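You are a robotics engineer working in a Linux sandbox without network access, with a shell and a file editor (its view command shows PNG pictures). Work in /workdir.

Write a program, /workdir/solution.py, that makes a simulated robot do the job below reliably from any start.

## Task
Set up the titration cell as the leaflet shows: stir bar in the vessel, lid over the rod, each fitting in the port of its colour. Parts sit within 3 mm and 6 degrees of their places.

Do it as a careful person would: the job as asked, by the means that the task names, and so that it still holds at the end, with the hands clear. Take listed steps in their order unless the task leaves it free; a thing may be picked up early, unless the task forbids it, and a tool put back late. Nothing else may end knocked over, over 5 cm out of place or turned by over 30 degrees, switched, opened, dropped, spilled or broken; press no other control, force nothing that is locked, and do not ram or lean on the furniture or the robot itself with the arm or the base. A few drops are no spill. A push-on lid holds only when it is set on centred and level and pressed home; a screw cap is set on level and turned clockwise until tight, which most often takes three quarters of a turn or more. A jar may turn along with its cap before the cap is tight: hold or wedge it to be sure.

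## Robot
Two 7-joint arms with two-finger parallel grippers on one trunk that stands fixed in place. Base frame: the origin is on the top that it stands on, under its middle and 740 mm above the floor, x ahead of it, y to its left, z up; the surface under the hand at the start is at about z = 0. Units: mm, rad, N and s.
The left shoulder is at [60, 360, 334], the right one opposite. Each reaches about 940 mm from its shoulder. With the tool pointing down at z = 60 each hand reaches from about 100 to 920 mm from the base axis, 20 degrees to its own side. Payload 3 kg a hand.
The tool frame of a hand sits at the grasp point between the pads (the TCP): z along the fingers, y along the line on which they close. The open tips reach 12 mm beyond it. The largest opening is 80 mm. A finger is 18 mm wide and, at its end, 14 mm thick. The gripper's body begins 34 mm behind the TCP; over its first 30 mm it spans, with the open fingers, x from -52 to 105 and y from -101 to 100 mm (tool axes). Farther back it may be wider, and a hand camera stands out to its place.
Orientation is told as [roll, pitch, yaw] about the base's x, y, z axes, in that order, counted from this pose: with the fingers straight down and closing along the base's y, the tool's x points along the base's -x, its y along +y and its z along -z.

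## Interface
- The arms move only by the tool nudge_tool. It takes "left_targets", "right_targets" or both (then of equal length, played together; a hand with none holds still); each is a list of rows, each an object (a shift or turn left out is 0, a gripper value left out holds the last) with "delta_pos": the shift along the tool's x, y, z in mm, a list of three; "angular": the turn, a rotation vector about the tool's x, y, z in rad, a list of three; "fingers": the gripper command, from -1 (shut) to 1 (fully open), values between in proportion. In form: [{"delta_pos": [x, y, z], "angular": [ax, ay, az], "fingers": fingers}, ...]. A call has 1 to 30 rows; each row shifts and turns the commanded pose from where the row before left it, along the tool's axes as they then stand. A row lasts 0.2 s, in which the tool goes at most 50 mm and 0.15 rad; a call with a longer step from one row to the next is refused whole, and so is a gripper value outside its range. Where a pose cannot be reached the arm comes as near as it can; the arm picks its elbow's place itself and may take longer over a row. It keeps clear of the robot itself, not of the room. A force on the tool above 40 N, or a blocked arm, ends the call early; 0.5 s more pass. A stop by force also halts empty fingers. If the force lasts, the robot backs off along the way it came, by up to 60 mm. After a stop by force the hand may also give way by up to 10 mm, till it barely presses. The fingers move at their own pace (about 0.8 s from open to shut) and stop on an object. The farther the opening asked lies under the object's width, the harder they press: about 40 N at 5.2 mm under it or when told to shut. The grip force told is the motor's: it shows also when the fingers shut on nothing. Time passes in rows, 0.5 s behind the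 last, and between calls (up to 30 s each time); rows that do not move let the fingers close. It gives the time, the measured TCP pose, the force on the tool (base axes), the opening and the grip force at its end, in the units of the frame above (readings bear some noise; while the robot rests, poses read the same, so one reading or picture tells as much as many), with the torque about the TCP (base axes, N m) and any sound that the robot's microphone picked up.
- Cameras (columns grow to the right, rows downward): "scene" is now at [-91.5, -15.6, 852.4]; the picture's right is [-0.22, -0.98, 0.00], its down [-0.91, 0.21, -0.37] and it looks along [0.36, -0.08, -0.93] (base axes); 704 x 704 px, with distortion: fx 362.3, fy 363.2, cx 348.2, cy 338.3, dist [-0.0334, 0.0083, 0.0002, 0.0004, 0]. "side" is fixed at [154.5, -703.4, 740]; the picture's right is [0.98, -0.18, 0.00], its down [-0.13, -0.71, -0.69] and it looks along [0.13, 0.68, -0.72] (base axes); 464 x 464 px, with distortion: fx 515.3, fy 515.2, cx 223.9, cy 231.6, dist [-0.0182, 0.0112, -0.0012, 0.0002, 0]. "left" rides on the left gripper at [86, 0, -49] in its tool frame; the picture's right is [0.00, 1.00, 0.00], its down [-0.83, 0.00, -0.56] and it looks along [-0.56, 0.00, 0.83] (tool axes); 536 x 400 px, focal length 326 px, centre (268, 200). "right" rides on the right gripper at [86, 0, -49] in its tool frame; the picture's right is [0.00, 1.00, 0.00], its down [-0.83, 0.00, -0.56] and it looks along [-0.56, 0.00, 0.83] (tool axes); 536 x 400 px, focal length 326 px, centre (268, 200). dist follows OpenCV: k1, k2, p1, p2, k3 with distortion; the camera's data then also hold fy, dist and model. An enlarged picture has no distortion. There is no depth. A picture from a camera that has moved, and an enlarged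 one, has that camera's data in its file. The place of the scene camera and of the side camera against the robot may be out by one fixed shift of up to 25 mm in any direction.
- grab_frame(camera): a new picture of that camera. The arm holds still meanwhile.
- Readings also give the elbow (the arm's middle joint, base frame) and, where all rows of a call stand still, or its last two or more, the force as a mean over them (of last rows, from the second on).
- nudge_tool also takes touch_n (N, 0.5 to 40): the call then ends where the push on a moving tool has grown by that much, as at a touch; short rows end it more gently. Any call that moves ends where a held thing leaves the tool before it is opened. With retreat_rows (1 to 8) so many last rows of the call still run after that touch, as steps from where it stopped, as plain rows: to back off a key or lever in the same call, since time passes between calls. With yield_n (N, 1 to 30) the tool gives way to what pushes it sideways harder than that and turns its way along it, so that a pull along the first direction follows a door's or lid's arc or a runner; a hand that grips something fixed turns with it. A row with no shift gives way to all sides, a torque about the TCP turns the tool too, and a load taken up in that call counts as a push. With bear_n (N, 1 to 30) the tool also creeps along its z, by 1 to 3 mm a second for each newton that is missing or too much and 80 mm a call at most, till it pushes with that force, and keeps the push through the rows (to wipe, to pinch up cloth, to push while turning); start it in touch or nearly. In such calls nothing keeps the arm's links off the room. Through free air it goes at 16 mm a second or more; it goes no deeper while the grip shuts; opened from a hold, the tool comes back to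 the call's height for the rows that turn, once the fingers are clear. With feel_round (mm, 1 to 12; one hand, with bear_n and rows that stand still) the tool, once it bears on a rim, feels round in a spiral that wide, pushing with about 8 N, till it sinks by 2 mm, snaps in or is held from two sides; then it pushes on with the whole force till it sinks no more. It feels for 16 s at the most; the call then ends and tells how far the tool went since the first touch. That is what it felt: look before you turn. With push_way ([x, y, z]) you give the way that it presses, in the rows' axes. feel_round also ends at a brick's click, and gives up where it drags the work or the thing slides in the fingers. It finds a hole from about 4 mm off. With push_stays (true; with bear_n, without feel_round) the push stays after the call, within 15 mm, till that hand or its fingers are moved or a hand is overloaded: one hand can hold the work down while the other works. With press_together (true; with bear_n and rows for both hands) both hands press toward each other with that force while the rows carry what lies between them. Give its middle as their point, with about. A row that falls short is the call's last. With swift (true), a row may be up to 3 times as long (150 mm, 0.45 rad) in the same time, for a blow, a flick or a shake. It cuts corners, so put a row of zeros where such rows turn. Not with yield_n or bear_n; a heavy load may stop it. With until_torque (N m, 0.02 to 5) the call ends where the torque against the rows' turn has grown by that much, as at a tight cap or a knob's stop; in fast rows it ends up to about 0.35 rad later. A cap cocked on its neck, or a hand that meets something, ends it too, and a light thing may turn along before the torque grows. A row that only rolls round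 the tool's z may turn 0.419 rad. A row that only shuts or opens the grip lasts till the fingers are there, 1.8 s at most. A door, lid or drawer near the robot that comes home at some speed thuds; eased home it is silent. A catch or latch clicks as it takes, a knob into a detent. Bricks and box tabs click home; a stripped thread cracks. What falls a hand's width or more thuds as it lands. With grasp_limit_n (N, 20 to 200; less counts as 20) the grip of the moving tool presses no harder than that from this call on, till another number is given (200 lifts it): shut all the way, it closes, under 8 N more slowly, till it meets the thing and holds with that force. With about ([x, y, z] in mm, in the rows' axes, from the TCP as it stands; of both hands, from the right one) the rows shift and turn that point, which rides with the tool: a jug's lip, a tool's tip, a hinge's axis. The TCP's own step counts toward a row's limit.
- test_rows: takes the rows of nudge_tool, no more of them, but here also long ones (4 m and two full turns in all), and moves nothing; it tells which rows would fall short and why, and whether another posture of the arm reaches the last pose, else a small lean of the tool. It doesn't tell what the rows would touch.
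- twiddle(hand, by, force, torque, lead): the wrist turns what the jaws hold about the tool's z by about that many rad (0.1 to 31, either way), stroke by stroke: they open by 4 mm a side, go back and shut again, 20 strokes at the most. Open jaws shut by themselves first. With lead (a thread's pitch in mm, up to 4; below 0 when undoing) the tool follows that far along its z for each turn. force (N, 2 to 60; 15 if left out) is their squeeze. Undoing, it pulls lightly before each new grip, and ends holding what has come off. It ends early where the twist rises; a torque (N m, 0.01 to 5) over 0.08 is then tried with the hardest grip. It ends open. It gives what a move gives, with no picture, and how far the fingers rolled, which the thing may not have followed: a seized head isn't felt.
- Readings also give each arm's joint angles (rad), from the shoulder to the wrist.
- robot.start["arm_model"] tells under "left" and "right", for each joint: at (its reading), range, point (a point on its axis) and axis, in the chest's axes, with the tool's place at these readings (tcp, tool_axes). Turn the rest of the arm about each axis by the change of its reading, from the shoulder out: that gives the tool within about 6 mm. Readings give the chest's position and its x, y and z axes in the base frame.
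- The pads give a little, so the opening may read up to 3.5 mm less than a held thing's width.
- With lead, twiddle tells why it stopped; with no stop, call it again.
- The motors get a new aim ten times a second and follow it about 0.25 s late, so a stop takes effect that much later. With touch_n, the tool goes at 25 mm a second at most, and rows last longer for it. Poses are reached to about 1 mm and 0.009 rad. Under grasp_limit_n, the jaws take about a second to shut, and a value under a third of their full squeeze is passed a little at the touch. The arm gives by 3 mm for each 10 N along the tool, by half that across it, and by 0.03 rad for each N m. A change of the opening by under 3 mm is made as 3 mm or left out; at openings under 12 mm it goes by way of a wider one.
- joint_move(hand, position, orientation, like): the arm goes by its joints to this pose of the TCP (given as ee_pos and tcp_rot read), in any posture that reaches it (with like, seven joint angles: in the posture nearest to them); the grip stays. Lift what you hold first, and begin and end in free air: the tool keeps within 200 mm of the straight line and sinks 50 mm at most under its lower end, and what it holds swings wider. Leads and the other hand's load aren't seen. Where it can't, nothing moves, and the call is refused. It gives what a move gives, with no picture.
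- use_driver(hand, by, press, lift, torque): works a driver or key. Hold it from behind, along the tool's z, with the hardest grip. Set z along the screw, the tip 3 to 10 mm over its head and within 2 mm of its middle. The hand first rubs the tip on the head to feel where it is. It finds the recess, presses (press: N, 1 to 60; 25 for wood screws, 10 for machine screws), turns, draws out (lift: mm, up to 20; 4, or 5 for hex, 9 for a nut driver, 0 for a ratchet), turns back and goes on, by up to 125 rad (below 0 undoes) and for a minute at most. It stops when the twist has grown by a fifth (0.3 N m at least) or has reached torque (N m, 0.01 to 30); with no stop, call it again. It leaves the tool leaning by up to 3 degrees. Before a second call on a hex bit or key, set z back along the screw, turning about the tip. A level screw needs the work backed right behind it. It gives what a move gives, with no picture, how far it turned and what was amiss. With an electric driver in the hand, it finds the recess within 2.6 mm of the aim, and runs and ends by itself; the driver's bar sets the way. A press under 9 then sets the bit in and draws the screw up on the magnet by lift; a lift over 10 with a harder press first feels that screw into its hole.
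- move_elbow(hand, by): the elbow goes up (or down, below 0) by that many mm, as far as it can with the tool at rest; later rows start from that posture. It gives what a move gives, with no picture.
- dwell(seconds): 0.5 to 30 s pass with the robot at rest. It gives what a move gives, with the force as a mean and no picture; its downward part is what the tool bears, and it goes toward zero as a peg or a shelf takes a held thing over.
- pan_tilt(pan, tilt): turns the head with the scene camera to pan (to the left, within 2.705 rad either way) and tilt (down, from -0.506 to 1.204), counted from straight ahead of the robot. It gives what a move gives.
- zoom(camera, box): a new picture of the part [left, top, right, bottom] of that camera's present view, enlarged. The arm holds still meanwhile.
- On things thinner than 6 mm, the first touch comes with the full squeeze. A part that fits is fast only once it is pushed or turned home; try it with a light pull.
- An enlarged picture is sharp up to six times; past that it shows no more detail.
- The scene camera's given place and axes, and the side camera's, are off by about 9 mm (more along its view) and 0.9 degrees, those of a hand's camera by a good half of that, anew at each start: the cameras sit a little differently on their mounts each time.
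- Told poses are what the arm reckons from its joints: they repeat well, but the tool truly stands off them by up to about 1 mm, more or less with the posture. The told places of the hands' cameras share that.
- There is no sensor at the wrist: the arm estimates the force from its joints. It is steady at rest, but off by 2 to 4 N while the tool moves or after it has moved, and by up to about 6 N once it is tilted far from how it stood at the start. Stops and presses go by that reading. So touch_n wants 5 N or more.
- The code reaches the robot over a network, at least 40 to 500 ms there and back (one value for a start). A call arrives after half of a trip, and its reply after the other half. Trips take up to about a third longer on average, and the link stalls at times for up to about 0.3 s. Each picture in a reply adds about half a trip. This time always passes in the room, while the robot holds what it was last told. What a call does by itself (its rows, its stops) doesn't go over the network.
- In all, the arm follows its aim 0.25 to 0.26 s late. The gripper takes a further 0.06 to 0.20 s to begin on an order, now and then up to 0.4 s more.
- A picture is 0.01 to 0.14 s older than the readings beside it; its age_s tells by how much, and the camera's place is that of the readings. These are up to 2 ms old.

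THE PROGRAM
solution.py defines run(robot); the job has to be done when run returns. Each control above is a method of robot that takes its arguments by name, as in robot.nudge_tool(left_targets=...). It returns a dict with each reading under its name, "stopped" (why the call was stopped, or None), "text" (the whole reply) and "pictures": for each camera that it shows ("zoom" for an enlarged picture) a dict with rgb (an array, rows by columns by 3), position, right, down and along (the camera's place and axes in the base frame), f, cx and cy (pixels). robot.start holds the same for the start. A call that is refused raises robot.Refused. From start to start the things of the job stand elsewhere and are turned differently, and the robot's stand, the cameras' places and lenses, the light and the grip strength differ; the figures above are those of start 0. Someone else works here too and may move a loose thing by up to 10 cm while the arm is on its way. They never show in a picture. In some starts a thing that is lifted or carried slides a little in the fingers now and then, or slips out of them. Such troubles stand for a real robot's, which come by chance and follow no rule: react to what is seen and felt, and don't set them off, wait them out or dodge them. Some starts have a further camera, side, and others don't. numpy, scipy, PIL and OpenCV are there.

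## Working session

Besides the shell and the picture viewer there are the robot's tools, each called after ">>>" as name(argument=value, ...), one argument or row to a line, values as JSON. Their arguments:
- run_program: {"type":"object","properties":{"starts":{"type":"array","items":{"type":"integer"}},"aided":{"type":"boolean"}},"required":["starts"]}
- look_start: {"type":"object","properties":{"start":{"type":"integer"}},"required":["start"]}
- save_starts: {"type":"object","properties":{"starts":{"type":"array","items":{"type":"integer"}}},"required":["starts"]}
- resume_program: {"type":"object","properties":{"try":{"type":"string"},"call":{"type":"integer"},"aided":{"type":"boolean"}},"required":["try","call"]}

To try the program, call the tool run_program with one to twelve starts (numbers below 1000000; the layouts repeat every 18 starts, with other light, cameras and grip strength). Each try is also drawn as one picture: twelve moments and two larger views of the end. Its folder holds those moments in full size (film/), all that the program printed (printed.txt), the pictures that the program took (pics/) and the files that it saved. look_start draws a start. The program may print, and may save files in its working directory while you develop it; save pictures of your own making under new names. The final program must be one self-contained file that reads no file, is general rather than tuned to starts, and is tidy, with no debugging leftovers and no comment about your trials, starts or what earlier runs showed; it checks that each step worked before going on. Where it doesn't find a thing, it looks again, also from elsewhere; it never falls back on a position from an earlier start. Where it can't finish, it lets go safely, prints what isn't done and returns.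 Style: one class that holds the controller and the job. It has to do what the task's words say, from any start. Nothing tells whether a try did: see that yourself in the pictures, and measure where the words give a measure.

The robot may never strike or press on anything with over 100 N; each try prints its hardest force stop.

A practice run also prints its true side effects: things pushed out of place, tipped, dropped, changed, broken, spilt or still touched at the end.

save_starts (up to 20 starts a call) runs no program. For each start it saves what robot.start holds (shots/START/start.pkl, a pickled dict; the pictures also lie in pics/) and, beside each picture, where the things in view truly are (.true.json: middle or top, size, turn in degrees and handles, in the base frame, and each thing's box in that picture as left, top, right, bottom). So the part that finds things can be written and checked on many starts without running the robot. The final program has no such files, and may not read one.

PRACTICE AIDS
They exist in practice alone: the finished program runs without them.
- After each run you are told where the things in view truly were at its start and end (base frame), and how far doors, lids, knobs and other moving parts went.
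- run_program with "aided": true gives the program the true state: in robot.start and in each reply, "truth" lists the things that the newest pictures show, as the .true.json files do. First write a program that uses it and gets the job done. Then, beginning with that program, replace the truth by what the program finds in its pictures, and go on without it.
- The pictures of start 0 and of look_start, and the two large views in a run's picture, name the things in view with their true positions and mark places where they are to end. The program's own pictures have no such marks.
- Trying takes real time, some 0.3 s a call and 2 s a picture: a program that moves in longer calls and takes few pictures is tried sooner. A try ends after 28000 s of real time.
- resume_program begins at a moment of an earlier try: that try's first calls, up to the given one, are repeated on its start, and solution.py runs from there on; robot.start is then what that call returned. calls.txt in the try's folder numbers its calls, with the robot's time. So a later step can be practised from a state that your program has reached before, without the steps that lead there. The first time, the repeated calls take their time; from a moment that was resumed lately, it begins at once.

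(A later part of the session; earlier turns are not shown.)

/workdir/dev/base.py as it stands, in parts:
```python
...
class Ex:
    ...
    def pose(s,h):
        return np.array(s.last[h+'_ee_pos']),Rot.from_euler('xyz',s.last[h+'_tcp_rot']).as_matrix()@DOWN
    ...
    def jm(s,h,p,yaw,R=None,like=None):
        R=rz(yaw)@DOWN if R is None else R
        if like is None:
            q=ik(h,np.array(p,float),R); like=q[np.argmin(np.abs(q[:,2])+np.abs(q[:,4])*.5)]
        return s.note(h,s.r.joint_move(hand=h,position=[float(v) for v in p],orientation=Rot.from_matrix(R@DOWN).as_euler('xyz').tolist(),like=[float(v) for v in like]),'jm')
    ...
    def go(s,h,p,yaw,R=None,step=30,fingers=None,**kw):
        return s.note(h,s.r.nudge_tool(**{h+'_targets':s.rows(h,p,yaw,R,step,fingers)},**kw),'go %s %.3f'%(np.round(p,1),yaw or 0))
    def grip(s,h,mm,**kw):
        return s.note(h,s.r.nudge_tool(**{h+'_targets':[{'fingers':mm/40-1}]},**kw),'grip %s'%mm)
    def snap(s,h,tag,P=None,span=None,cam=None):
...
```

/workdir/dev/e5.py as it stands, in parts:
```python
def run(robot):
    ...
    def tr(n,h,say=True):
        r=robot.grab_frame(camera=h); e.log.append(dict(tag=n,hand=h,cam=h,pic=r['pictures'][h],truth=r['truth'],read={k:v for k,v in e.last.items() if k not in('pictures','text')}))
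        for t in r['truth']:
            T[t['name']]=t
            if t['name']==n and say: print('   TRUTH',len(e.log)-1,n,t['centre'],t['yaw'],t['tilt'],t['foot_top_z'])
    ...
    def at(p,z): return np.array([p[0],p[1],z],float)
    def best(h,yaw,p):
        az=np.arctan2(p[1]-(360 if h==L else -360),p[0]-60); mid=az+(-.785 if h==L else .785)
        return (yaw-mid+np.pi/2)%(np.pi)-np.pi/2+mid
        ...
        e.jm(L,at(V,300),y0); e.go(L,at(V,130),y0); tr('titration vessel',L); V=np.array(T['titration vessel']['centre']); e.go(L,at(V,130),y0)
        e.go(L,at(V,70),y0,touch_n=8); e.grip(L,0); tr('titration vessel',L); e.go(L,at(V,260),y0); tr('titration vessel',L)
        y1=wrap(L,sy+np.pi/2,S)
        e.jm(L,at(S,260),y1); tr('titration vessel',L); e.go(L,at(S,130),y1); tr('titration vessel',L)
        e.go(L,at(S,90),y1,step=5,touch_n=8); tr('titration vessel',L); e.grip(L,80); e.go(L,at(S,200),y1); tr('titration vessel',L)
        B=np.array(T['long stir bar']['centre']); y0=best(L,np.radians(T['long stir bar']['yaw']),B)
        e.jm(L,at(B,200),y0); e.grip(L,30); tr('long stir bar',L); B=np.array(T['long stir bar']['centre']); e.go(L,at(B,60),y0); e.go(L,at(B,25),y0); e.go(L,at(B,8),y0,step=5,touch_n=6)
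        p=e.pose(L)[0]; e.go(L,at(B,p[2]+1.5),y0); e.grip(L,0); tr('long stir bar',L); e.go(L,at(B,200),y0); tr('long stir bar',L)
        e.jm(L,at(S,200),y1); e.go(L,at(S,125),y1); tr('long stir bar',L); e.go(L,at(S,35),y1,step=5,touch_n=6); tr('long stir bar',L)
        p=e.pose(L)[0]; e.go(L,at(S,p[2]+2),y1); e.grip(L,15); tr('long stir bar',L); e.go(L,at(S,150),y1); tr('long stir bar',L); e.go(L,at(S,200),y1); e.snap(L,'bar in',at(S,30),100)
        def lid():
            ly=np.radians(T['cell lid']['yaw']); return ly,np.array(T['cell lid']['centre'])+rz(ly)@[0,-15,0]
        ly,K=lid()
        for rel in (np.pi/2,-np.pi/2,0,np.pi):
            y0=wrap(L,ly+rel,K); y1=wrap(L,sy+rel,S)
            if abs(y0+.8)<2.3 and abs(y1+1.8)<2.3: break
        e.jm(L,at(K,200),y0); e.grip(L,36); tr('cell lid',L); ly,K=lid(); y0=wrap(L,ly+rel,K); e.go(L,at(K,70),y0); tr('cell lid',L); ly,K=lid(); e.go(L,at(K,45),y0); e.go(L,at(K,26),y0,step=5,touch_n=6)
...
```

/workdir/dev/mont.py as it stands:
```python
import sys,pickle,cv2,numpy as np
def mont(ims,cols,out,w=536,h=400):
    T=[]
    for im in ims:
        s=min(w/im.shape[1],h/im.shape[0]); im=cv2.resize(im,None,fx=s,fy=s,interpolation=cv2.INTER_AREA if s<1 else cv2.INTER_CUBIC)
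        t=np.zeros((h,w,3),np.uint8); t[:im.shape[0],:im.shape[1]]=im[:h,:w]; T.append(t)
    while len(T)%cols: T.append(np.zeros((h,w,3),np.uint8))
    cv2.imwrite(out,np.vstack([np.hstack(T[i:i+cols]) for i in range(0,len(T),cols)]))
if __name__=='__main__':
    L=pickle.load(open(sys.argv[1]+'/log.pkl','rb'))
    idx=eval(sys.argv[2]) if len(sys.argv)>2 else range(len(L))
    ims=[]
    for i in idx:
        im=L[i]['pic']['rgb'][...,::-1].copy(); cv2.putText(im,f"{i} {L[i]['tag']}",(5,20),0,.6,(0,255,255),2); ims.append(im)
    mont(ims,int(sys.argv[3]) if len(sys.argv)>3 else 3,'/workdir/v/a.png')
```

>>> run_program(
  starts=[11],
  aided=true,
)

```text
start 11: the program ran to its end; ended at 229 s after 174 calls; force stops 2, the hardest at 40 N; side effects: none; picture: runs/009_start11/film.png
truly, at the start (base frame, mm): cell stand middle [247.0, 62.0, 70.0], turned -78.0 degrees; titration vessel middle [404.0, 79.0, 43.0], turned -171.0 degrees; long stir bar middle [430.0, 201.0, 5.0], turned -114.0 degrees; cell lid middle [388.0, 365.0, 19.0], turned 168.0 degrees; electrode sleeve middle [291.0, -74.0, 98.0], turned -60.0 degrees; glass electrode middle [372.0, -212.0, 79.0], turned -60.0 degrees; dosing tip middle [331.0, -143.0, 81.0], turned -60.0 degrees; temperature probe middle [352.0, -177.0, 83.0], turned -60.0 degrees; drying tube middle [392.0, -246.0, 117.0], turned -60.0 degrees; port stopper middle [311.0, -108.0, 107.0], turned -60.0 degrees; leaflet middle [606.0, 3.0, 133.0], turned -86.0 degrees; leaflet middle [622.0, -590.0, 133.0], turned -90.0 degrees; keeper disc middle [418.0, -425.0, 12.0], turned -90.0 degrees
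truly, at the end (base frame, mm): cell stand middle [247.0, 62.0, 70.0], turned -78.0 degrees; titration vessel middle [391.0, 380.0, 80.0], turned 88.0 degrees; long stir bar middle [390.0, 381.0, 46.0], turned -102.0 degrees; cell lid middle [388.0, 365.0, 19.0], turned 168.0 degrees; electrode sleeve middle [258.0, 66.0, 36.0], turned 28.0 degrees; glass electrode middle [258.0, 66.0, 91.0], turned -67.0 degrees; dosing tip middle [338.0, -13.0, 7.0], turned -61.0 degrees; temperature probe middle [263.0, -42.0, 7.0], turned 118.0 degrees; drying tube middle [230.0, 61.0, 37.0], turned -135.0 degrees; port stopper middle [174.0, -58.0, 8.0], turned -68.0 degrees; fitting holder middle [341.0, -160.0, 49.0], turned -60.0 degrees; keeper disc middle [418.0, -425.0, 12.0], turned -90.0 degrees; slotted carrier middle [273.0, -425.0, 18.0], turned -90.0 degrees; leaflet middle [622.0, -590.0, 133.0], turned -90.0 degrees; leaflet middle [606.0, 3.0, 133.0], turned -86.0 degrees
.002, 0.0, 2.102] F [-0.6, 0.7, -1.5] 14.9 
   TRUTH 47 drying tube [393.0, -246.0, 235.0] -59.0 0 [198.0, 272.0]
jm [211.8, 69.5, 262.9] [-0.004, -0.002, 1.159] F [0.7, 0.6, -0.4] 14.9 
go [211.9  69.6 200. ] 1.152 [211.8, 69.8, 200.2] [0.002, 0.002, 1.143] F [0.8, 0.0, 1.8] 14.9 
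   TRUTH 48 drying tube [212.0, 70.0, 170.0] -114.0 0 [133.0, 207.0]
go [211.9  69.6 165. ] 1.152 [212.3, 69.8, 165.3] [0.005, -0.003, 1.152] F [-0.1, 0.0, 1.2] 14.9 
   TRUTH 49 drying tube [212.0, 70.0, 135.0] -113.0 0 [98.0, 172.0]
go [211.9  69.6 156.3] 1.152 [211.8, 69.0, 155.6] [0.002, 0.003, 1.152] F [0.9, 1.1, 1.0] 14.9 
   TRUTH 50 drying tube [211.0, 69.0, 125.0] -114.0 0 [88.0, 162.0]
grip 24 [211.3, 69.4, 155.7] [0.002, 0.003, 1.152] F [0.6, 1.6, 0.9] 24.0 
go [211.9  69.6 250. ] 1.152 [211.6, 68.9, 250.2] [-0.005, 0.002, 1.152] F [-0.1, 0.8, -0.4] 24.0 
   TRUTH 51 drying tube [230.0, 61.0, 37.0] -136.0 99 [21.0, 54.0]
jm [372.2, -211.8, 250.4] [-0.004, -0.003, 2.096] F [-0.6, 2.5, 1.4] 24.0 
grip 36 [372.2, -212.1, 249.9] [-0.002, -0.003, 2.095] F [-0.8, 1.9, 1.4] 36.0 
   TRUTH 52 glass electrode [372.0, -212.0, 79.0] -60.0 0 [13.0, 146.0]
go [ 372. -212.  175.] 2.094 [371.3, -212.0, 174.7] [0.004, 0.005, 2.094] F [0.0, 1.1, 1.2] 36.0 
go [ 372. -212.  133.] 2.094 [371.7, -211.9, 133.8] [0.0, -0.004, 2.094] F [0.4, 0.4, 1.6] 36.0 
grip 0 [371.8, -211.9, 133.9] [0.0, -0.004, 2.094] F [0.5, 0.4, 1.5] 14.9 
go [ 372. -212.  318.] 2.094 [372.0, -211.8, 317.7] [0.002, -0.004, 2.094] F [-0.9, 1.1, -0.4] 14.9 
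   TRUTH 53 glass electrode [372.0, -212.0, 264.0] -50.0 0 [197.0, 330.0]
jm [259.0, 65.0, 328.0] [0.004, 0.0, 1.78] F [0.1, -0.8, 2.4] 14.9 
go [259.2  64.6 265. ] 1.780 [259.5, 64.7, 265.4] [-0.005, 0.003, 1.78] F [0.3, 0.3, 1.5] 14.9 
   TRUTH 54 glass electrode [260.0, 65.0, 206.0] -67.0 0 [139.0, 272.0]
go [259.2  64.6 163. ] 1.780 [259.6, 64.1, 163.2] [0.003, -0.005, 1.779] F [-0.3, 0.5, 1.2] 14.9 
   TRUTH 55 glass electrode [259.0, 65.0, 104.0] -67.0 1 [37.0, 171.0]
go [259.2  64.6 154.2] 1.780 [258.3, 65.2, 153.2] [-0.002, 0.002, 1.78] F [0.1, 0.9, 1.0] 14.9 
   TRUTH 56 glass electrode [258.0, 66.0, 94.0] -67.0 0 [28.0, 161.0]
grip 24 [258.3, 65.2, 153.2] [-0.002, 0.002, 1.78] F [0.1, 0.9, 1.3] 23.8 
go [259.2  64.6 250. ] 1.780 [258.8, 63.9, 251.0] [-0.002, 0.0, 1.78] F [1.4, 1.2, -1.1] 23.8 
   TRUTH 57 glass electrode [258.0, 66.0, 91.0] -67.0 0 [24.0, 157.0]
go [ 450 -300  350] 1.780 [450.9, -300.5, 348.2] [0.0, -0.001, 1.78] F [-1.1, 1.7, 1.1] 23.8
```

```bash
cd /workdir; head -75 runs/009_start11/printed.txt | cut -c1-200;  python3 dev/mont.py runs/009_start11 'range(0,12)' 4
```

```text
ring [234.773  59.401  70.   ]
go [ 450 -400  400] 0.000 [449.1, -400.2, 399.8] [0.0, -0.003, 0.0] F [0.8, 1.7, 0.0] 79.9 
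jm [403.7, 79.3, 300.1] [0.0, -0.002, 0.002] F [0.3, -1.4, -0.7] 79.9 
go [404.  79. 130.] 0.000 [403.7, 78.3, 130.3] [0.0, 0.0, 0.002] F [0.7, 0.2, 0.3] 79.9 
   TRUTH 0 titration vessel [404.0, 79.0, 43.0] -171.0 0 [0.0, 85.0]
go [404.  79. 130.] 0.000 [404.3, 79.1, 129.3] [0.0, 0.0, 0.0] F [0.8, 0.3, 0.1] 79.9 
go [404.  79.  70.] 0.000 [403.4, 79.1, 70.0] [0.0, 0.0, 0.0] F [0.0, -0.4, -1.6] 79.9 
grip 0 [403.4, 79.1, 69.9] [0.0, 0.0, 0.0] F [-0.3, -0.4, -1.5] 70.8 
   TRUTH 1 titration vessel [404.0, 79.0, 43.0] -171.0 0 [0.0, 85.0]
go [404.  79. 260.] 0.000 [404.3, 79.7, 260.0] [0.0, 0.002, 0.0] F [1.6, -1.0, -3.2] 70.8 
   TRUTH 2 titration vessel [405.0, 79.0, 233.0] -171.0 0 [190.0, 275.0]
jm [234.9, 59.3, 259.5] [-0.002, -0.002, 0.208] F [0.9, -0.7, -1.9] 70.8 
   TRUTH 3 titration vessel [236.0, 60.0, 233.0] -159.0 0 [190.0, 275.0]
go [234.8  59.4 130. ] 0.209 [234.3, 59.6, 130.4] [0.002, 0.0, 0.208] F [-0.3, 0.1, -2.2] 70.8 
   TRUTH 4 titration vessel [235.0, 60.0, 103.0] -159.0 0 [61.0, 146.0]
go [234.8  59.4  90. ] 0.209 [234.6, 59.5, 93.9] [0.0, 0.0, 0.208] F [1.0, -0.6, 0.1] 70.8 stopped in row 9 (left hand): the force on the tool changed by as much as was asked; the c
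   TRUTH 5 titration vessel [235.0, 60.0, 67.0] -159.0 0 [24.0, 109.0]
grip 80 [234.6, 59.4, 93.9] [0.002, 0.0, 0.208] F [0.8, -0.8, 0.7] 79.9 
go [234.8  59.4 200. ] 0.209 [234.4, 59.8, 200.2] [0.0, -0.002, 0.208] F [-0.5, -0.6, -2.3] 79.9 
   TRUTH 6 titration vessel [235.0, 60.0, 67.0] -159.0 0 [24.0, 109.0]
jm [429.7, 200.9, 199.7] [-0.002, 0.0, -1.988] F [-0.5, -0.8, -0.7] 79.9 
grip 30 [429.8, 201.0, 199.6] [-0.001, 0.0, -1.986] F [-0.4, -0.8, -0.6] 30.2 
   TRUTH 7 long stir bar [430.0, 201.0, 5.0] -114.0 0 [0.0, 10.0]
go [430. 201.  60.] -1.990 [430.0, 201.1, 60.4] [-0.002, 0.0, -1.995] F [0.1, -0.5, -1.4] 30.2 
go [430. 201.  25.] -1.990 [431.1, 200.8, 24.9] [-0.002, 0.0, -1.986] F [-0.7, -0.8, -1.2] 30.2 
go [430. 201.   8.] -1.990 [430.5, 200.5, 12.3] [0.002, 0.0, -1.988] F [-0.1, -1.1, -0.3] 30.2 stopped in row 4 (left hand): the force on the tool changed by as much as was asked; the c
go [430.  201.   13.8] -1.990 [428.9, 201.3, 13.6] [0.002, 0.0, -1.986] F [-0.1, -0.8, -0.4] 30.2 
grip 0 [429.0, 201.3, 13.6] [0.002, 0.0, -1.995] F [0.4, -0.2, 0.0] 8.9 
   TRUTH 8 long stir bar [429.0, 201.0, 5.0] -114.0 1 [0.0, 10.0]
go [430. 201. 200.] -1.990 [429.5, 201.3, 200.1] [0.0, -0.002, -1.986] F [0.5, -1.1, -2.3] 8.9 
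   TRUTH 9 long stir bar [430.0, 201.0, 191.0] -114.0 1 [186.0, 196.0]
jm [235.0, 59.2, 200.0] [0.002, 0.0, 0.204] F [1.0, -0.8, -1.2] 8.9 
go [234.8  59.4 125. ] 0.209 [234.9, 59.8, 125.0] [0.002, 0.0, 0.213] F [-0.6, -0.2, -0.1] 8.9 
   TRUTH 10 long stir bar [235.0, 60.0, 116.0] 12.0 0 [111.0, 121.0]
go [234.8  59.4  35. ] 0.209 [234.7, 59.3, 75.1] [-0.005, 0.002, 0.213] F [0.7, -1.1, 1.4] 8.9 stopped in row 13 (left hand): the force on the tool changed by as much as was asked; the 
   TRUTH 11 long stir bar [235.0, 59.0, 64.0] 12.0 0 [59.0, 69.0]
go [234.8  59.4  77.1] 0.209 [234.8, 59.4, 76.8] [0.003, 0.0, 0.213] F [-1.0, -0.9, -1.7] 8.9 
grip 15 [234.8, 59.4, 76.8] [0.002, 0.0, 0.213] F [-0.6, -0.6, -1.5] 10.8 
   TRUTH 12 long stir bar [235.0, 59.0, 33.0] 12.0 0 [28.0, 38.0]
go [234.8  59.4 150. ] 0.209 [234.2, 59.5, 149.7] [0.0, -0.002, 0.204] F [0.9, -0.9, -2.5] 10.8 
   TRUTH 13 long stir bar [234.0, 59.0, 106.0] 12.0 0 [101.0, 111.0]
go [234.8  59.4 200. ] 0.209 [234.8, 60.0, 200.1] [-0.002, -0.003, 0.213] F [-1.6, -1.5, -2.6] 10.8 
jm [390.9, 379.6, 199.2] [0.0, 0.002, -1.779] F [-0.2, 1.2, -1.7] 10.8 
grip 36 [390.9, 379.6, 199.7] [0.0, 0.002, -1.779] F [-0.3, 1.0, -2.3] 11.3 
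   TRUTH 15 cell lid [388.0, 365.0, 19.0] 168.0 0 [0.0, 37.0]
go [391.1 379.7  70. ] -1.780 [392.4, 379.1, 88.4] [-0.004, 0.0, -1.779] F [0.5, -0.4, -2.3] 11.0 stopped in row 5 (left hand): the force on the tool passed its limit at 40 N (the readings
   TRUTH 16 cell lid [388.0, 365.0, 19.0] 168.0 0 [0.0, 37.0]
go [391.1 379.7  45. ] -1.780 [392.8, 379.0, 87.9] [0.002, 0.002, -1.779] F [0.3, -1.4, -2.1] 11.0 stopped in row 2 (left hand): the force on the tool passed its limit at 40 N (the readings
go [391.1 379.7  26. ] -1.780 [392.6, 379.0, 87.9] [-0.003, 0.0, -1.778] F [0.2, 0.0, -0.9] 11.0 stopped in row 2 (left hand): the force on the tool changed by as much as was asked; the c
go [391.1 379.7  89.9] -1.780 [391.3, 380.1, 88.8] [0.004, 0.002, -1.779] F [1.0, 0.3, -3.7] 11.0 
grip 0 [391.2, 379.8, 90.2] [0.004, 0.002, -1.781] F [1.6, -0.5, -2.3] 0.0 
   TRUTH 17 cell lid [388.0, 365.0, 19.0] 168.0 0 [0.0, 37.0]
go [391.1 379.7 220. ] -1.780 [391.3, 380.1, 219.7] [-0.002, 0.002, -1.779] F [-0.3, -1.0, -3.1] 0.0 
   TRUTH 18 cell lid [388.0, 365.0, 19.0] 168.0 0 [0.0, 37.0]
jm [235.1, 59.1, 220.0] [0.003, 0.0, 0.206] F [-0.9, -0.9, -1.0] 0.0 
go [234.8  59.4 180. ] 0.209 [234.9, 59.4, 180.1] [-0.003, 0.001, 0.215] F [0.8, 0.8, -0.3] 0.0 
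   TRUTH 19 cell lid [388.0, 365.0, 19.0] 168.0 0 [0.0, 37.0]
go [234.8  59.4 125. ] 0.209 [235.2, 59.4, 125.5] [-0.003, 0.002, 0.204] F [-0.8, -0.2, -0.5] 0.0 
   TRUTH 20 cell lid [388.0, 365.0, 19.0] 168.0 0 [0.0, 37.0]
grip 30 [235.2, 59.5, 125.2] [-0.003, 0.002, 0.204] F [-0.7, -0.4, -0.5] 30.0 
go [234.8  59.4 200. ] 0.209 [233.4, 59.2, 199.6] [0.004, -0.002, 0.213] F [-0.8, -1.0, -2.9] 30.0 
   TRUTH 21 cell lid [388.0, 365.0, 19.0] 168.0 0 [0.0, 37.0]
jm [449.9, 330.2, 399.6] [-0.002, 0.0, 0.002] F [0.0, -0.2, 0.0] 30.0 
jm [291.0, -73.8, 250.1] [-0.005, 0.0, 2.094] F [0.7, 1.2, 0.5] 79.9 
grip 36 [290.8, -73.8, 249.8] [-0.005, -0.001, 2.093] F [-0.3, 1.6, -0.2] 36.2 
   TRUTH 22 electrode sleeve [291.0, -74.0, 98.0] -60.0 0 [86.0, 110.0]
go [291. -74. 175.] 2.094 [290.6, -74.9, 174.9] [0.007, 0.003, 2.093] F [-1.1, 0.5, 1.9] 36.2 
go [291.  -74.  111.5] 2.094 [290.8, -73.3, 112.0] [-0.005, -0.002, 2.094] F [-0.6, 0.3, 2.1] 36.2 
grip 0 [290.8, -73.3, 112.1] [-0.005, -0.002, 2.094] F [-0.6, 0.2, 2.1] 21.1 
go [291.  -74.  223.5] 2.094 [292.3, -74.1, 223.9] [0.003, 0.0, 2.101] F [-0.4, 1.3, 0.7] 21.1 
   TRUTH 23 electrode sleeve [292.0, -74.0, 210.0] -59.0 0 [198.0, 222.0]
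jm [259.6, 64.8, 220.8] [0.0, 0.002, -2.932] F [1.1, -0.4, 1.4] 21.1 
go [259.2  64.6 158.5] 3.351 [258.6, 64.6, 158.7] [-0.002, 0.002, -2.934] F [0.1, 1.6, 1.0] 21.1 
   TRUTH 24 electrode sleeve [259.0, 64.0, 145.0] 12.0 0 [133.0, 157.0]
go [259.2  64.6 129.5] 3.351 [259.1, 64.4, 130.5] [-0.002, 0.002, -2.934] F [0.7, 1.3, 1.0] 21.1 
```

View /workdir/v/a.png

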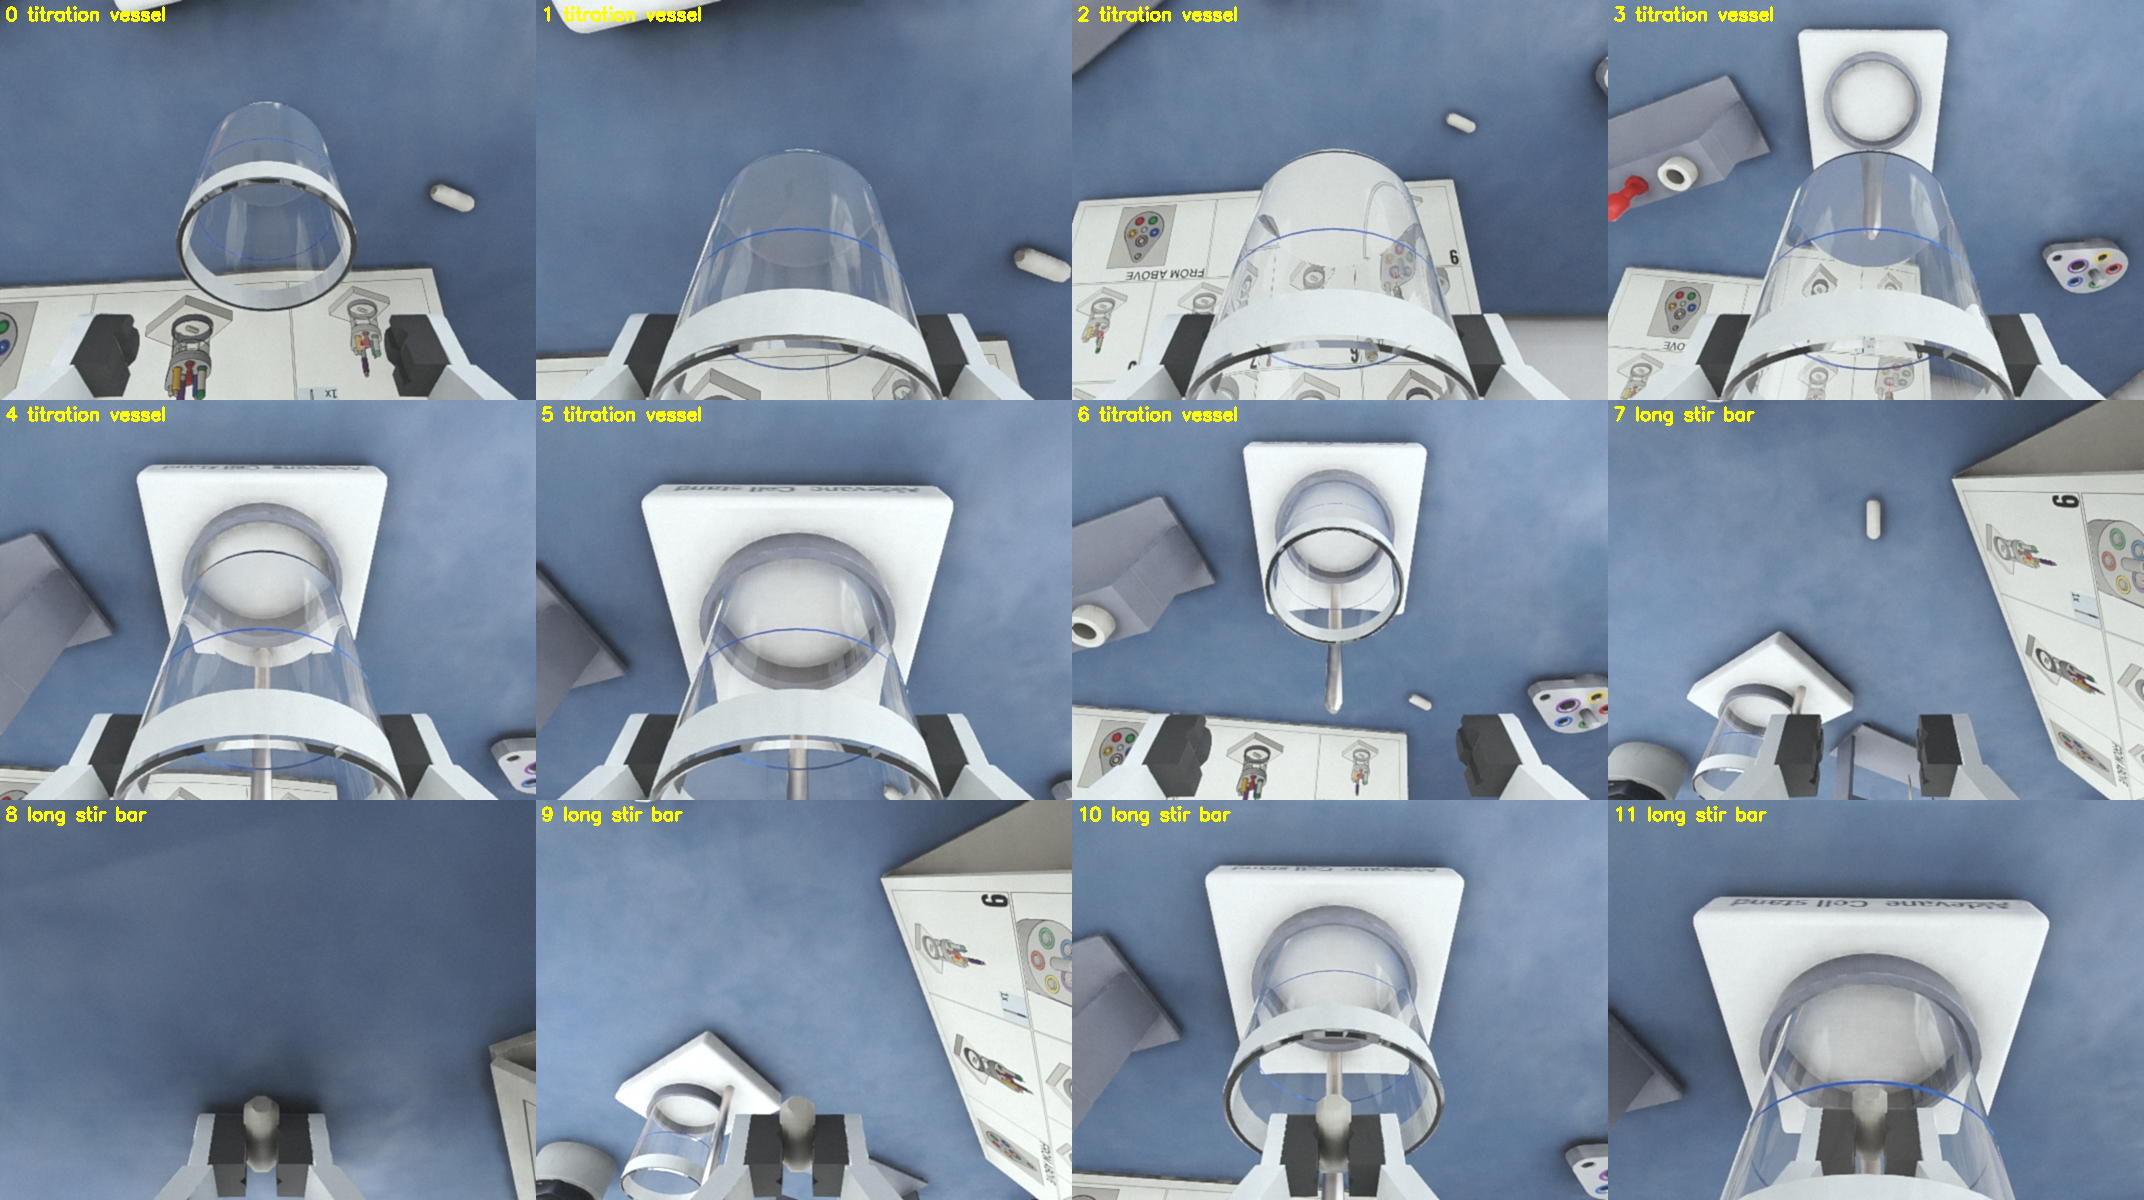

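```bash
cd /workdir; python3 - <<'EOF'
s=open('dev/e5.py').read()
old=s[s.index("        e.jm(L,at(S,200),y1); e.go(L,at(S,125),y1)"):s.index("        def lid():")]
new='''        y2=best(L,sy,S)
        e.jm(L,at(S,200),y2); e.go(L,at(S,135),y2); tr('long stir bar',L); e.go(L,at(S,90),y2,step=5,touch_n=6); tr('long stir bar',L)
        p=e.pose(L)[0]; e.go(L,at(S,p[2]+2),y2); e.grip(L,15); tr('long stir bar',L); e.go(L,at(S,150),y2); tr('long stir bar',L); e.go(L,at(S,200),y2); e.snap(L,'bar in',at(S,30),100)
'''
s=s.replace(old,new)
open('dev/e5.py','w').write(s)
EOF
cat dev/base.py dev/e5.py > solution.py
```

```text
(no output)
```

>>> run_program(
  starts=[11],
  aided=true,
)

```text
start 11: the program ran to its end; ended at 217 s after 174 calls; force stops 1, the hardest at 40 N; side effects: none; picture: runs/010_start11/film.png
truly, at the start (base frame, mm): cell stand middle [247.0, 62.0, 70.0], turned -78.0 degrees; titration vessel middle [404.0, 79.0, 43.0], turned -171.0 degrees; long stir bar middle [430.0, 201.0, 5.0], turned -114.0 degrees; cell lid middle [388.0, 365.0, 19.0], turned 168.0 degrees; electrode sleeve middle [291.0, -74.0, 98.0], turned -60.0 degrees; glass electrode middle [372.0, -212.0, 79.0], turned -60.0 degrees; dosing tip middle [331.0, -143.0, 81.0], turned -60.0 degrees; temperature probe middle [352.0, -177.0, 83.0], turned -60.0 degrees; drying tube middle [392.0, -246.0, 117.0], turned -60.0 degrees; port stopper middle [311.0, -108.0, 107.0], turned -60.0 degrees; leaflet middle [606.0, 3.0, 133.0], turned -86.0 degrees; leaflet middle [622.0, -590.0, 133.0], turned -90.0 degrees; keeper disc middle [418.0, -425.0, 12.0], turned -90.0 degrees
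truly, at the end (base frame, mm): cell stand middle [247.0, 62.0, 70.0], turned -78.0 degrees; titration vessel middle [235.0, 60.0, 67.0], turned -159.0 degrees; long stir bar middle [234.0, 61.0, 33.0], turned -79.0 degrees; cell lid middle [249.0, 63.0, 121.0], turned -79.0 degrees; electrode sleeve middle [260.0, 65.0, 121.0], turned 6.0 degrees; glass electrode middle [260.0, 65.0, 114.0], turned -67.0 degrees; dosing tip middle [238.0, 85.0, 105.0], turned 25.0 degrees; temperature probe middle [247.0, 38.0, 107.0], turned -150.0 degrees; drying tube middle [212.0, 70.0, 140.0], turned -113.0 degrees; port stopper middle [218.0, 41.0, 131.0], turned -42.0 degrees; fitting holder middle [342.0, -160.0, 49.0], turned -60.0 degrees; keeper disc middle [418.0, -425.0, 12.0], turned -90.0 degrees; slotted carrier middle [273.0, -425.0, 18.0], turned -90.0 degrees; leaflet middle [622.0, -590.0, 133.0], turned -90.0 degrees; leaflet middle [607.0, 3.0, 133.0], turned -86.0 degrees
 1.1, 1.1] 14.9 
   TRUTH 48 drying tube [212.0, 70.0, 170.0] -113.0 1 [133.0, 207.0]
go [211.9  69.6 165. ] 1.152 [211.9, 70.4, 170.5] [0.004, -0.002, 1.148] F [-0.5, 1.2, 2.3] 14.9 stopped in row 4 (right hand): the force on the tool changed by as much as was asked; the 
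   TRUTH 49 drying tube [212.0, 71.0, 140.0] -114.0 0 [103.0, 177.0]
go [211.9  69.6 161.5] 1.152 [212.0, 70.4, 170.5] [0.002, 0.0, 1.148] F [0.2, 1.0, 2.0] 14.9 stopped in row 4 (right hand): the force on the tool changed by as much as was asked; the 
   TRUTH 50 drying tube [212.0, 71.0, 140.0] -113.0 0 [103.0, 177.0]
grip 24 [212.0, 69.6, 170.5] [-0.004, 0.009, 1.148] F [-0.2, 1.9, 0.3] 24.0 
go [211.9  69.6 250. ] 1.152 [211.3, 69.1, 250.4] [0.002, -0.007, 1.155] F [-0.9, 1.8, -0.2] 24.0 
   TRUTH 51 drying tube [212.0, 70.0, 140.0] -113.0 0 [103.0, 177.0]
jm [372.1, -212.1, 250.1] [-0.002, 0.002, 2.095] F [-0.5, 2.1, 0.6] 24.0 
grip 36 [372.0, -212.0, 249.8] [0.0, 0.002, 2.093] F [-0.4, 2.2, 0.8] 36.0 
   TRUTH 52 glass electrode [372.0, -212.0, 79.0] -60.0 0 [13.0, 146.0]
go [ 372. -212.  175.] 2.094 [372.2, -211.8, 174.9] [0.0, 0.002, 2.093] F [0.8, 0.9, 0.9] 36.0 
go [ 372. -212.  133.] 2.094 [371.8, -211.5, 132.8] [-0.003, -0.003, 2.1] F [0.2, 1.6, 0.6] 36.0 
grip 0 [371.8, -211.7, 132.6] [-0.002, -0.003, 2.1] F [-0.1, 1.4, 0.7] 14.9 
go [ 372. -212.  318.] 2.094 [371.4, -212.9, 318.9] [0.003, 0.002, 2.089] F [0.2, 0.9, 0.2] 14.9 
   TRUTH 53 glass electrode [372.0, -213.0, 265.0] -60.0 0 [199.0, 332.0]
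jm [259.3, 65.1, 327.8] [0.0, 0.0, 1.782] F [0.5, 0.5, 0.6] 14.9 
go [259.2  64.6 265. ] 1.780 [258.8, 64.0, 265.5] [0.0, 0.0, 1.782] F [-0.4, 1.8, 0.7] 14.9 
   TRUTH 54 glass electrode [259.0, 64.0, 211.0] -66.0 0 [145.0, 278.0]
go [259.2  64.6 163. ] 1.780 [259.0, 64.0, 168.1] [0.0, 0.0, 1.782] F [0.4, 0.5, 0.9] 14.9 stopped in row 11 (right hand): the force on the tool changed by as much as was asked; the
   TRUTH 55 glass electrode [259.0, 64.0, 114.0] -66.0 0 [48.0, 181.0]
go [259.2  64.6 159.1] 1.780 [259.9, 65.1, 167.8] [-0.004, -0.002, 1.773] F [0.0, -4.4, 18.3] 14.9 
   TRUTH 56 glass electrode [260.0, 65.0, 114.0] -67.0 0 [48.0, 181.0]
grip 24 [259.8, 65.1, 167.9] [-0.004, -0.003, 1.773] F [0.3, 0.3, 0.2] 24.0 
go [259.2  64.6 250. ] 1.780 [259.2, 64.1, 241.8] [0.005, 0.002, 1.782] F [0.2, 1.6, 0.3] 24.0 
   TRUTH 57 glass electrode [260.0, 65.0, 114.0] -67.0 0 [48.0, 181.0]
go [ 450 -300  350] 1.780 [449.9, -300.1, 350.0] [-0.001, 0.0, 1.777] F [-1.2, 2.5, 0.7] 24.0
```

```bash
cd /workdir; sed -n '29,200p' runs/010_start11/printed.txt | grep -v '^jm\|^grip 36' | cut -c1-125 | sed 's/stopped in row.*/STOP/' | head -120;  python3 dev/mont.py runs/010_start11 '[10,11,12,14,17,19,20,21,24,25,30,31]' 4
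```

```text
   TRUTH 8 long stir bar [430.0, 201.0, 5.0] -114.0 0 [0.0, 10.0]
go [430. 201. 200.] -1.990 [428.7, 201.3, 200.3] [0.002, 0.0, -1.991] F [0.5, -1.1, -1.8] 8.9 
   TRUTH 9 long stir bar [429.0, 201.0, 191.0] -114.0 0 [186.0, 196.0]
go [234.8  59.4 135. ] -1.361 [234.5, 59.1, 134.8] [0.0, 0.002, -1.351] F [0.4, -0.1, -1.5] 8.9 
   TRUTH 10 long stir bar [235.0, 59.0, 126.0] -77.0 0 [121.0, 131.0]
go [234.8  59.4  90. ] -1.361 [234.7, 58.5, 104.1] [0.014, -0.009, -1.356] F [0.2, -1.5, -0.3] 8.9 STOP
   TRUTH 11 long stir bar [235.0, 59.0, 95.0] -78.0 1 [90.0, 100.0]
go [234.8  59.4 106.1] -1.361 [234.7, 60.2, 105.7] [-0.01, 0.003, -1.365] F [-0.5, -0.3, -0.8] 8.9 
grip 15 [234.9, 60.1, 105.8] [-0.019, 0.004, -1.37] F [-0.5, 0.0, -0.2] 14.9 
   TRUTH 12 long stir bar [235.0, 60.0, 33.0] -79.0 0 [28.0, 38.0]
go [234.8  59.4 150. ] -1.361 [234.3, 59.4, 149.9] [0.002, 0.007, -1.361] F [-0.4, -0.4, -1.2] 14.9 
   TRUTH 13 long stir bar [235.0, 60.0, 33.0] -79.0 0 [28.0, 38.0]
go [234.8  59.4 200. ] -1.361 [235.3, 58.9, 199.9] [0.003, -0.007, -1.361] F [0.3, -1.8, -1.9] 14.9 
   TRUTH 15 cell lid [388.0, 365.0, 19.0] 168.0 0 [0.0, 37.0]
go [391.1 379.7  70. ] -1.780 [390.6, 379.5, 70.2] [0.004, 0.0, -1.778] F [0.6, -1.0, -0.6] 35.8 
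   TRUTH 16 cell lid [388.0, 365.0, 19.0] 168.0 0 [0.0, 37.0]
go [391.1 379.7  45. ] -1.780 [391.6, 380.1, 45.0] [-0.005, -0.003, -1.787] F [-0.2, -0.5, -1.4] 35.8 
go [391.1 379.7  26. ] -1.780 [391.3, 380.0, 31.2] [0.0, 0.0, -1.779] F [-1.6, -0.9, 0.1] 35.8 STOP
go [391.1 379.7  33.2] -1.780 [391.3, 379.2, 33.2] [0.002, 0.0, -1.779] F [-1.9, -0.8, -1.0] 35.8 
grip 0 [391.3, 379.2, 33.1] [0.0, 0.0, -1.779] F [-1.5, -0.7, -1.2] 12.2 
   TRUTH 17 cell lid [388.0, 365.0, 19.0] 168.0 0 [0.0, 37.0]
go [391.1 379.7 220. ] -1.780 [390.6, 379.5, 219.9] [0.0, -0.002, -1.779] F [0.6, 0.0, -2.1] 12.2 
   TRUTH 18 cell lid [388.0, 365.0, 205.0] 168.0 0 [187.0, 224.0]
go [234.8  59.4 180. ] 0.209 [235.1, 59.9, 180.4] [0.0, -0.005, 0.211] F [-0.7, 0.1, -2.4] 12.2 
   TRUTH 19 cell lid [249.0, 63.0, 166.0] -78.0 0 [147.0, 185.0]
go [234.8  59.4 125. ] 0.209 [235.0, 59.4, 135.0] [0.002, -0.005, 0.211] F [-0.6, 0.3, -0.8] 12.2 STOP
   TRUTH 20 cell lid [249.0, 62.0, 121.0] -78.0 0 [102.0, 139.0]
grip 30 [234.9, 59.5, 135.0] [0.002, -0.005, 0.211] F [-0.9, 0.2, -0.9] 30.2 
go [234.8  59.4 200. ] 0.209 [234.6, 60.1, 200.2] [-0.007, 0.005, 0.211] F [0.0, -0.3, -1.8] 30.2 
   TRUTH 21 cell lid [249.0, 62.0, 121.0] -78.0 0 [102.0, 139.0]
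   TRUTH 22 electrode sleeve [291.0, -74.0, 98.0] -60.0 0 [86.0, 110.0]
go [291. -74. 175.] 2.094 [291.3, -74.3, 174.8] [-0.003, 0.004, 2.094] F [0.4, 0.9, 0.8] 36.0 
go [291.  -74.  111.5] 2.094 [291.2, -74.0, 111.0] [-0.003, 0.004, 2.093] F [0.7, -0.4, 1.4] 36.0 
grip 0 [291.3, -74.0, 111.0] [0.004, -0.002, 2.093] F [0.8, -0.8, 0.7] 21.1 
go [291.  -74.  223.5] 2.094 [290.2, -73.7, 224.0] [0.0, -0.002, 2.093] F [0.7, 1.1, -2.1] 21.1 
   TRUTH 23 electrode sleeve [290.0, -74.0, 211.0] -60.0 0 [199.0, 223.0]
go [259.2  64.6 158.5] 3.351 [259.9, 65.1, 158.3] [0.0, 0.005, -2.932] F [0.3, 0.5, 1.2] 21.1 
   TRUTH 24 electrode sleeve [259.0, 65.0, 145.0] 12.0 0 [133.0, 157.0]
go [259.2  64.6 129.5] 3.351 [259.9, 64.7, 134.1] [0.0, 0.0, -2.934] F [-1.0, 0.0, 1.4] 21.1 STOP
   TRUTH 25 electrode sleeve [259.0, 64.0, 121.0] 12.0 0 [109.0, 133.0]
go [259.2  64.6 125.1] 3.351 [259.2, 64.6, 133.9] [0.0, 0.0, -2.934] F [-1.1, 1.4, 0.6] 21.1 STOP
   TRUTH 26 electrode sleeve [259.0, 64.0, 121.0] 12.0 0 [109.0, 133.0]
grip 30 [259.2, 64.5, 133.8] [0.0, 0.0, -2.934] F [-1.5, 1.1, -0.4] 30.0 
go [259.2  64.6 250. ] 3.351 [259.1, 64.0, 250.1] [0.0, 0.0, -2.934] F [0.0, 0.8, 0.2] 30.0 
   TRUTH 27 electrode sleeve [259.0, 64.0, 121.0] 12.0 0 [109.0, 133.0]
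   TRUTH 28 port stopper [311.0, -108.0, 107.0] -60.0 0 [79.0, 135.0]
go [ 311. -108.  175.] 2.094 [310.5, -107.5, 174.5] [-0.002, 0.002, 2.095] F [0.4, -0.4, 1.8] 36.0 
go [ 311. -108.  132.] 2.094 [311.3, -108.2, 132.4] [0.005, -0.002, 2.094] F [-0.9, 1.5, 1.8] 36.0 
grip 0 [311.2, -108.2, 132.3] [0.005, -0.002, 2.094] F [-1.2, 1.2, 1.8] 14.6 
go [ 311. -108.  250.] 2.094 [310.6, -109.0, 250.5] [0.0, -0.005, 2.096] F [0.8, 2.2, -1.2] 14.6 
   TRUTH 29 port stopper [311.0, -109.0, 225.0] -60.0 1 [197.0, 253.0]
go [218.   40.8 185. ] 2.409 [218.9, 41.6, 185.4] [0.002, 0.0, 2.408] F [0.9, 1.1, 1.2] 14.6 
   TRUTH 30 port stopper [219.0, 42.0, 161.0] -42.0 1 [132.0, 189.0]
go [218.   40.8 150. ] 2.409 [218.7, 40.7, 156.1] [-0.009, 0.0, 2.409] F [0.3, 0.4, -0.5] 14.6 STOP
   TRUTH 31 port stopper [219.0, 41.0, 131.0] -42.0 1 [103.0, 159.0]
go [218.   40.8 147.1] 2.409 [218.5, 41.5, 155.6] [-0.002, 0.0, 2.409] F [0.6, 1.2, 0.3] 14.6 STOP
   TRUTH 32 port stopper [219.0, 41.0, 131.0] -42.0 0 [103.0, 159.0]
grip 23 [218.8, 40.5, 155.8] [-0.002, 0.0, 2.409] F [-0.6, 0.6, -0.7] 22.6 
go [218.   40.8 250. ] 2.409 [218.7, 40.7, 250.4] [0.007, -0.001, 2.407] F [0.4, 0.5, -0.6] 22.6 
   TRUTH 33 port stopper [219.0, 40.0, 131.0] -42.0 0 [103.0, 159.0]
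   TRUTH 34 temperature probe [352.0, -177.0, 83.0] -60.0 0 [19.0, 147.0]
go [ 352. -177.  175.] 2.094 [351.4, -177.2, 175.0] [0.0, -0.002, 2.096] F [1.0, 1.5, 0.3] 35.5 
go [ 352. -177.  134.] 2.094 [352.3, -176.7, 134.2] [0.005, 0.007, 2.096] F [-0.4, 0.7, 1.9] 35.5 
grip 0 [352.4, -176.7, 134.2] [0.003, 0.007, 2.087] F [-0.4, 0.8, 1.7] 13.9 
go [ 352. -177.  312.] 2.094 [352.6, -177.6, 312.0] [0.002, -0.003, 2.096] F [-0.3, 2.1, -1.4] 13.9 
   TRUTH 35 temperature probe [352.0, -177.0, 261.0] -59.0 1 [197.0, 325.0]
go [247.3  37.8 247. ] 0.524 [247.9, 38.0, 247.2] [-0.002, 0.0, 0.525] F [-0.2, 0.7, 1.1] 13.9 
   TRUTH 36 temperature probe [248.0, 39.0, 197.0] -149.0 1 [133.0, 261.0]
go [247.3  37.8 152. ] 0.524 [247.0, 38.0, 157.7] [0.002, 0.0, 0.52] F [-0.4, 2.2, 1.2] 13.9 STOP
   TRUTH 37 temperature probe [247.0, 38.0, 107.0] -149.0 0 [43.0, 171.0]
go [247.3  37.8 148.7] 0.524 [247.7, 38.6, 157.7] [0.002, 0.0, 0.52] F [0.0, 1.3, 1.3] 13.9 STOP
   TRUTH 38 temperature probe [247.0, 38.0, 107.0] -149.0 0 [43.0, 171.0]
grip 23 [246.8, 37.5, 157.5] [0.002, 0.0, 0.52] F [-0.2, 2.5, 0.1] 23.0 
go [247.3  37.8 250. ] 0.524 [246.9, 37.4, 250.0] [-0.004, -0.002, 0.529] F [0.6, -0.2, -0.6] 23.0 
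   TRUTH 39 temperature probe [247.0, 38.0, 107.0] -149.0 0 [43.0, 171.0]
   TRUTH 40 dosing tip [331.0, -143.0, 81.0] -60.0 0 [19.0, 143.0]
go [ 331. -143.  175.] 2.094 [330.8, -142.8, 174.9] [0.0, 0.002, 2.095] F [-0.8, 1.3, 3.5] 36.0 
go [ 331. -143.  132.] 2.094 [330.6, -143.2, 132.1] [0.0, 0.002, 2.095] F [1.0, 1.3, 2.4] 36.0 
grip 0 [330.8, -143.1, 132.3] [0.007, -0.002, 2.094] F [0.5, 1.9, 2.6] 14.2 
go [ 331. -143.  310.] 2.094 [330.2, -144.3, 309.6] [-0.004, -0.003, 2.093] F [0.0, 0.7, -0.7] 14.2 
   TRUTH 41 dosing tip [331.0, -143.0, 260.0] -60.0 2 [198.0, 322.0]
go [237.4  84.3 245. ] 3.037 [237.5, 83.5, 245.8] [0.0, 0.002, 3.035] F [0.5, 0.0, 2.3] 14.2 
   TRUTH 42 dosing tip [237.0, 84.0, 195.0] -6.0 1 [133.0, 258.0]
go [237.4  84.3 150. ] 3.037 [238.1, 84.8, 155.7] [0.002, 0.002, 3.044] F [1.2, 1.3, 2.3] 13.4 STOP
   TRUTH 43 dosing tip [238.0, 85.0, 105.0] 25.0 0 [43.0, 167.0]
go [237.4  84.3 146.7] 3.037 [238.3, 85.7, 155.6] [-0.003, -0.004, 3.035] F [0.1, -0.4, 19.4] 13.4 
   TRUTH 44 dosing tip [238.0, 86.0, 105.0] 24.0 0 [43.0, 167.0]
grip 23 [238.3, 85.7, 155.5] [-0.003, -0.004, 3.035] F [0.2, 1.1, 0.2] 23.5 
go [237.4  84.3 250. ] 3.037 [236.3, 82.6, 241.6] [0.003, 0.0, 3.036] F [-0.4, 0.7, 0.0] 23.5 
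   TRUTH 45 dosing tip [238.0, 86.0, 105.0] 24.0 0 [43.0, 167.0]
   TRUTH 46 drying tube [392.0, -246.0, 117.0] -60.0 0 [80.0, 154.0]
go [ 392. -246.  175.] 2.094 [391.9, -245.4, 174.5] [0.002, 0.0, 2.1] F [1.5, 1.0, 0.4] 36.5 
go [ 392. -246.  147.] 2.094 [391.8, -246.6, 147.3] [-0.005, 0.004, 2.091] F [-0.7, 2.1, -0.9] 36.5 
grip 0 [392.0, -246.6, 147.4] [-0.005, 0.004, 2.091] F [-0.3, 2.3, -0.3] 15.1 
go [ 392. -246.  265.] 2.094 [392.2, -246.1, 265.2] [0.004, -0.002, 2.1] F [-1.3, 1.2, -1.4] 15.1 
   TRUTH 47 drying tube [392.0, -245.0, 235.0] -59.0 0 [198.0, 272.0]
go [211.9  69.6 200. ] 1.152 [211.7, 69.5, 200.1] [-0.003, -0.005, 1.153] F [1.0, 1.1, 1.1] 14.9 
   TRUTH 48 drying tube [212.0, 70.0, 170.0] -113.0 1 [133.0, 207.0]
go [211.9  69.6 165. ] 1.152 [211.9, 70.4, 170.5] [0.004, -0.002, 1.148] F [-0.5, 1.2, 2.3] 14.9 STOP
   TRUTH 49 drying tube [212.0, 71.0, 140.0] -114.0 0 [103.0, 177.0]
go [211.9  69.6 161.5] 1.152 [212.0, 70.4, 170.5] [0.002, 0.0, 1.148] F [0.2, 1.0, 2.0] 14.9 STOP
   TRUTH 50 drying tube [212.0, 71.0, 140.0] -113.0 0 [103.0, 177.0]
grip 24 [212.0, 69.6, 170.5] [-0.004, 0.009, 1.148] F [-0.2, 1.9, 0.3] 24.0 
go [211.9  69.6 250. ] 1.152 [211.3, 69.1, 250.4] [0.002, -0.007, 1.155] F [-0.9, 1.8, -0.2] 24.0 
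   TRUTH 51 drying tube [212.0, 70.0, 140.0] -113.0 0 [103.0, 177.0]
   TRUTH 52 glass electrode [372.0, -212.0, 79.0] -60.0 0 [13.0, 146.0]
go [ 372. -212.  175.] 2.094 [372.2, -211.8, 174.9] [0.0, 0.002, 2.093] F [0.8, 0.9, 0.9] 36.0 
go [ 372. -212.  133.] 2.094 [371.8, -211.5, 132.8] [-0.003, -0.003, 2.1] F [0.2, 1.6, 0.6] 36.0 
grip 0 [371.8, -211.7, 132.6] [-0.002, -0.003, 2.1] F [-0.1, 1.4, 0.7] 14.9 
go [ 372. -212.  318.] 2.094 [371.4, -212.9, 318.9] [0.003, 0.002, 2.089] F [0.2, 0.9, 0.2] 14.9 
   TRUTH 53 glass electrode [372.0, -213.0, 265.0] -60.0 0 [199.0, 332.0]
go [259.2  64.6 265. ] 1.780 [258.8, 64.0, 265.5] [0.0, 0.0, 1.782] F [-0.4, 1.8, 0.7] 14.9 
   TRUTH 54 glass electrode [259.0, 64.0, 211.0] -66.0 0 [145.0, 278.0]
go [259.2  64.6 163. ] 1.780 [259.0, 64.0, 168.1] [0.0, 0.0, 1.782] F [0.4, 0.5, 0.9] 14.9 STOP
   TRUTH 55 glass electrode [259.0, 64.0, 114.0] -66.0 0 [48.0, 181.0]
go [259.2  64.6 159.1] 1.780 [259.9, 65.1, 167.8] [-0.004, -0.002, 1.773] F [0.0, -4.4, 18.3] 14.9 
   TRUTH 56 glass electrode [260.0, 65.0, 114.0] -67.0 0 [48.0, 181.0]
grip 24 [259.8, 65.1, 167.9] [-0.004, -0.003, 1.773] F [0.3, 0.3, 0.2] 24.0 
go [259.2  64.6 250. ] 1.780 [259.2, 64.1, 241.8] [0.005, 0.002, 1.782] F [0.2, 1.6, 0.3] 24.0 
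   TRUTH 57 glass electrode [260.0, 65.0, 114.0] -67.0 0 [48.0, 181.0]
```

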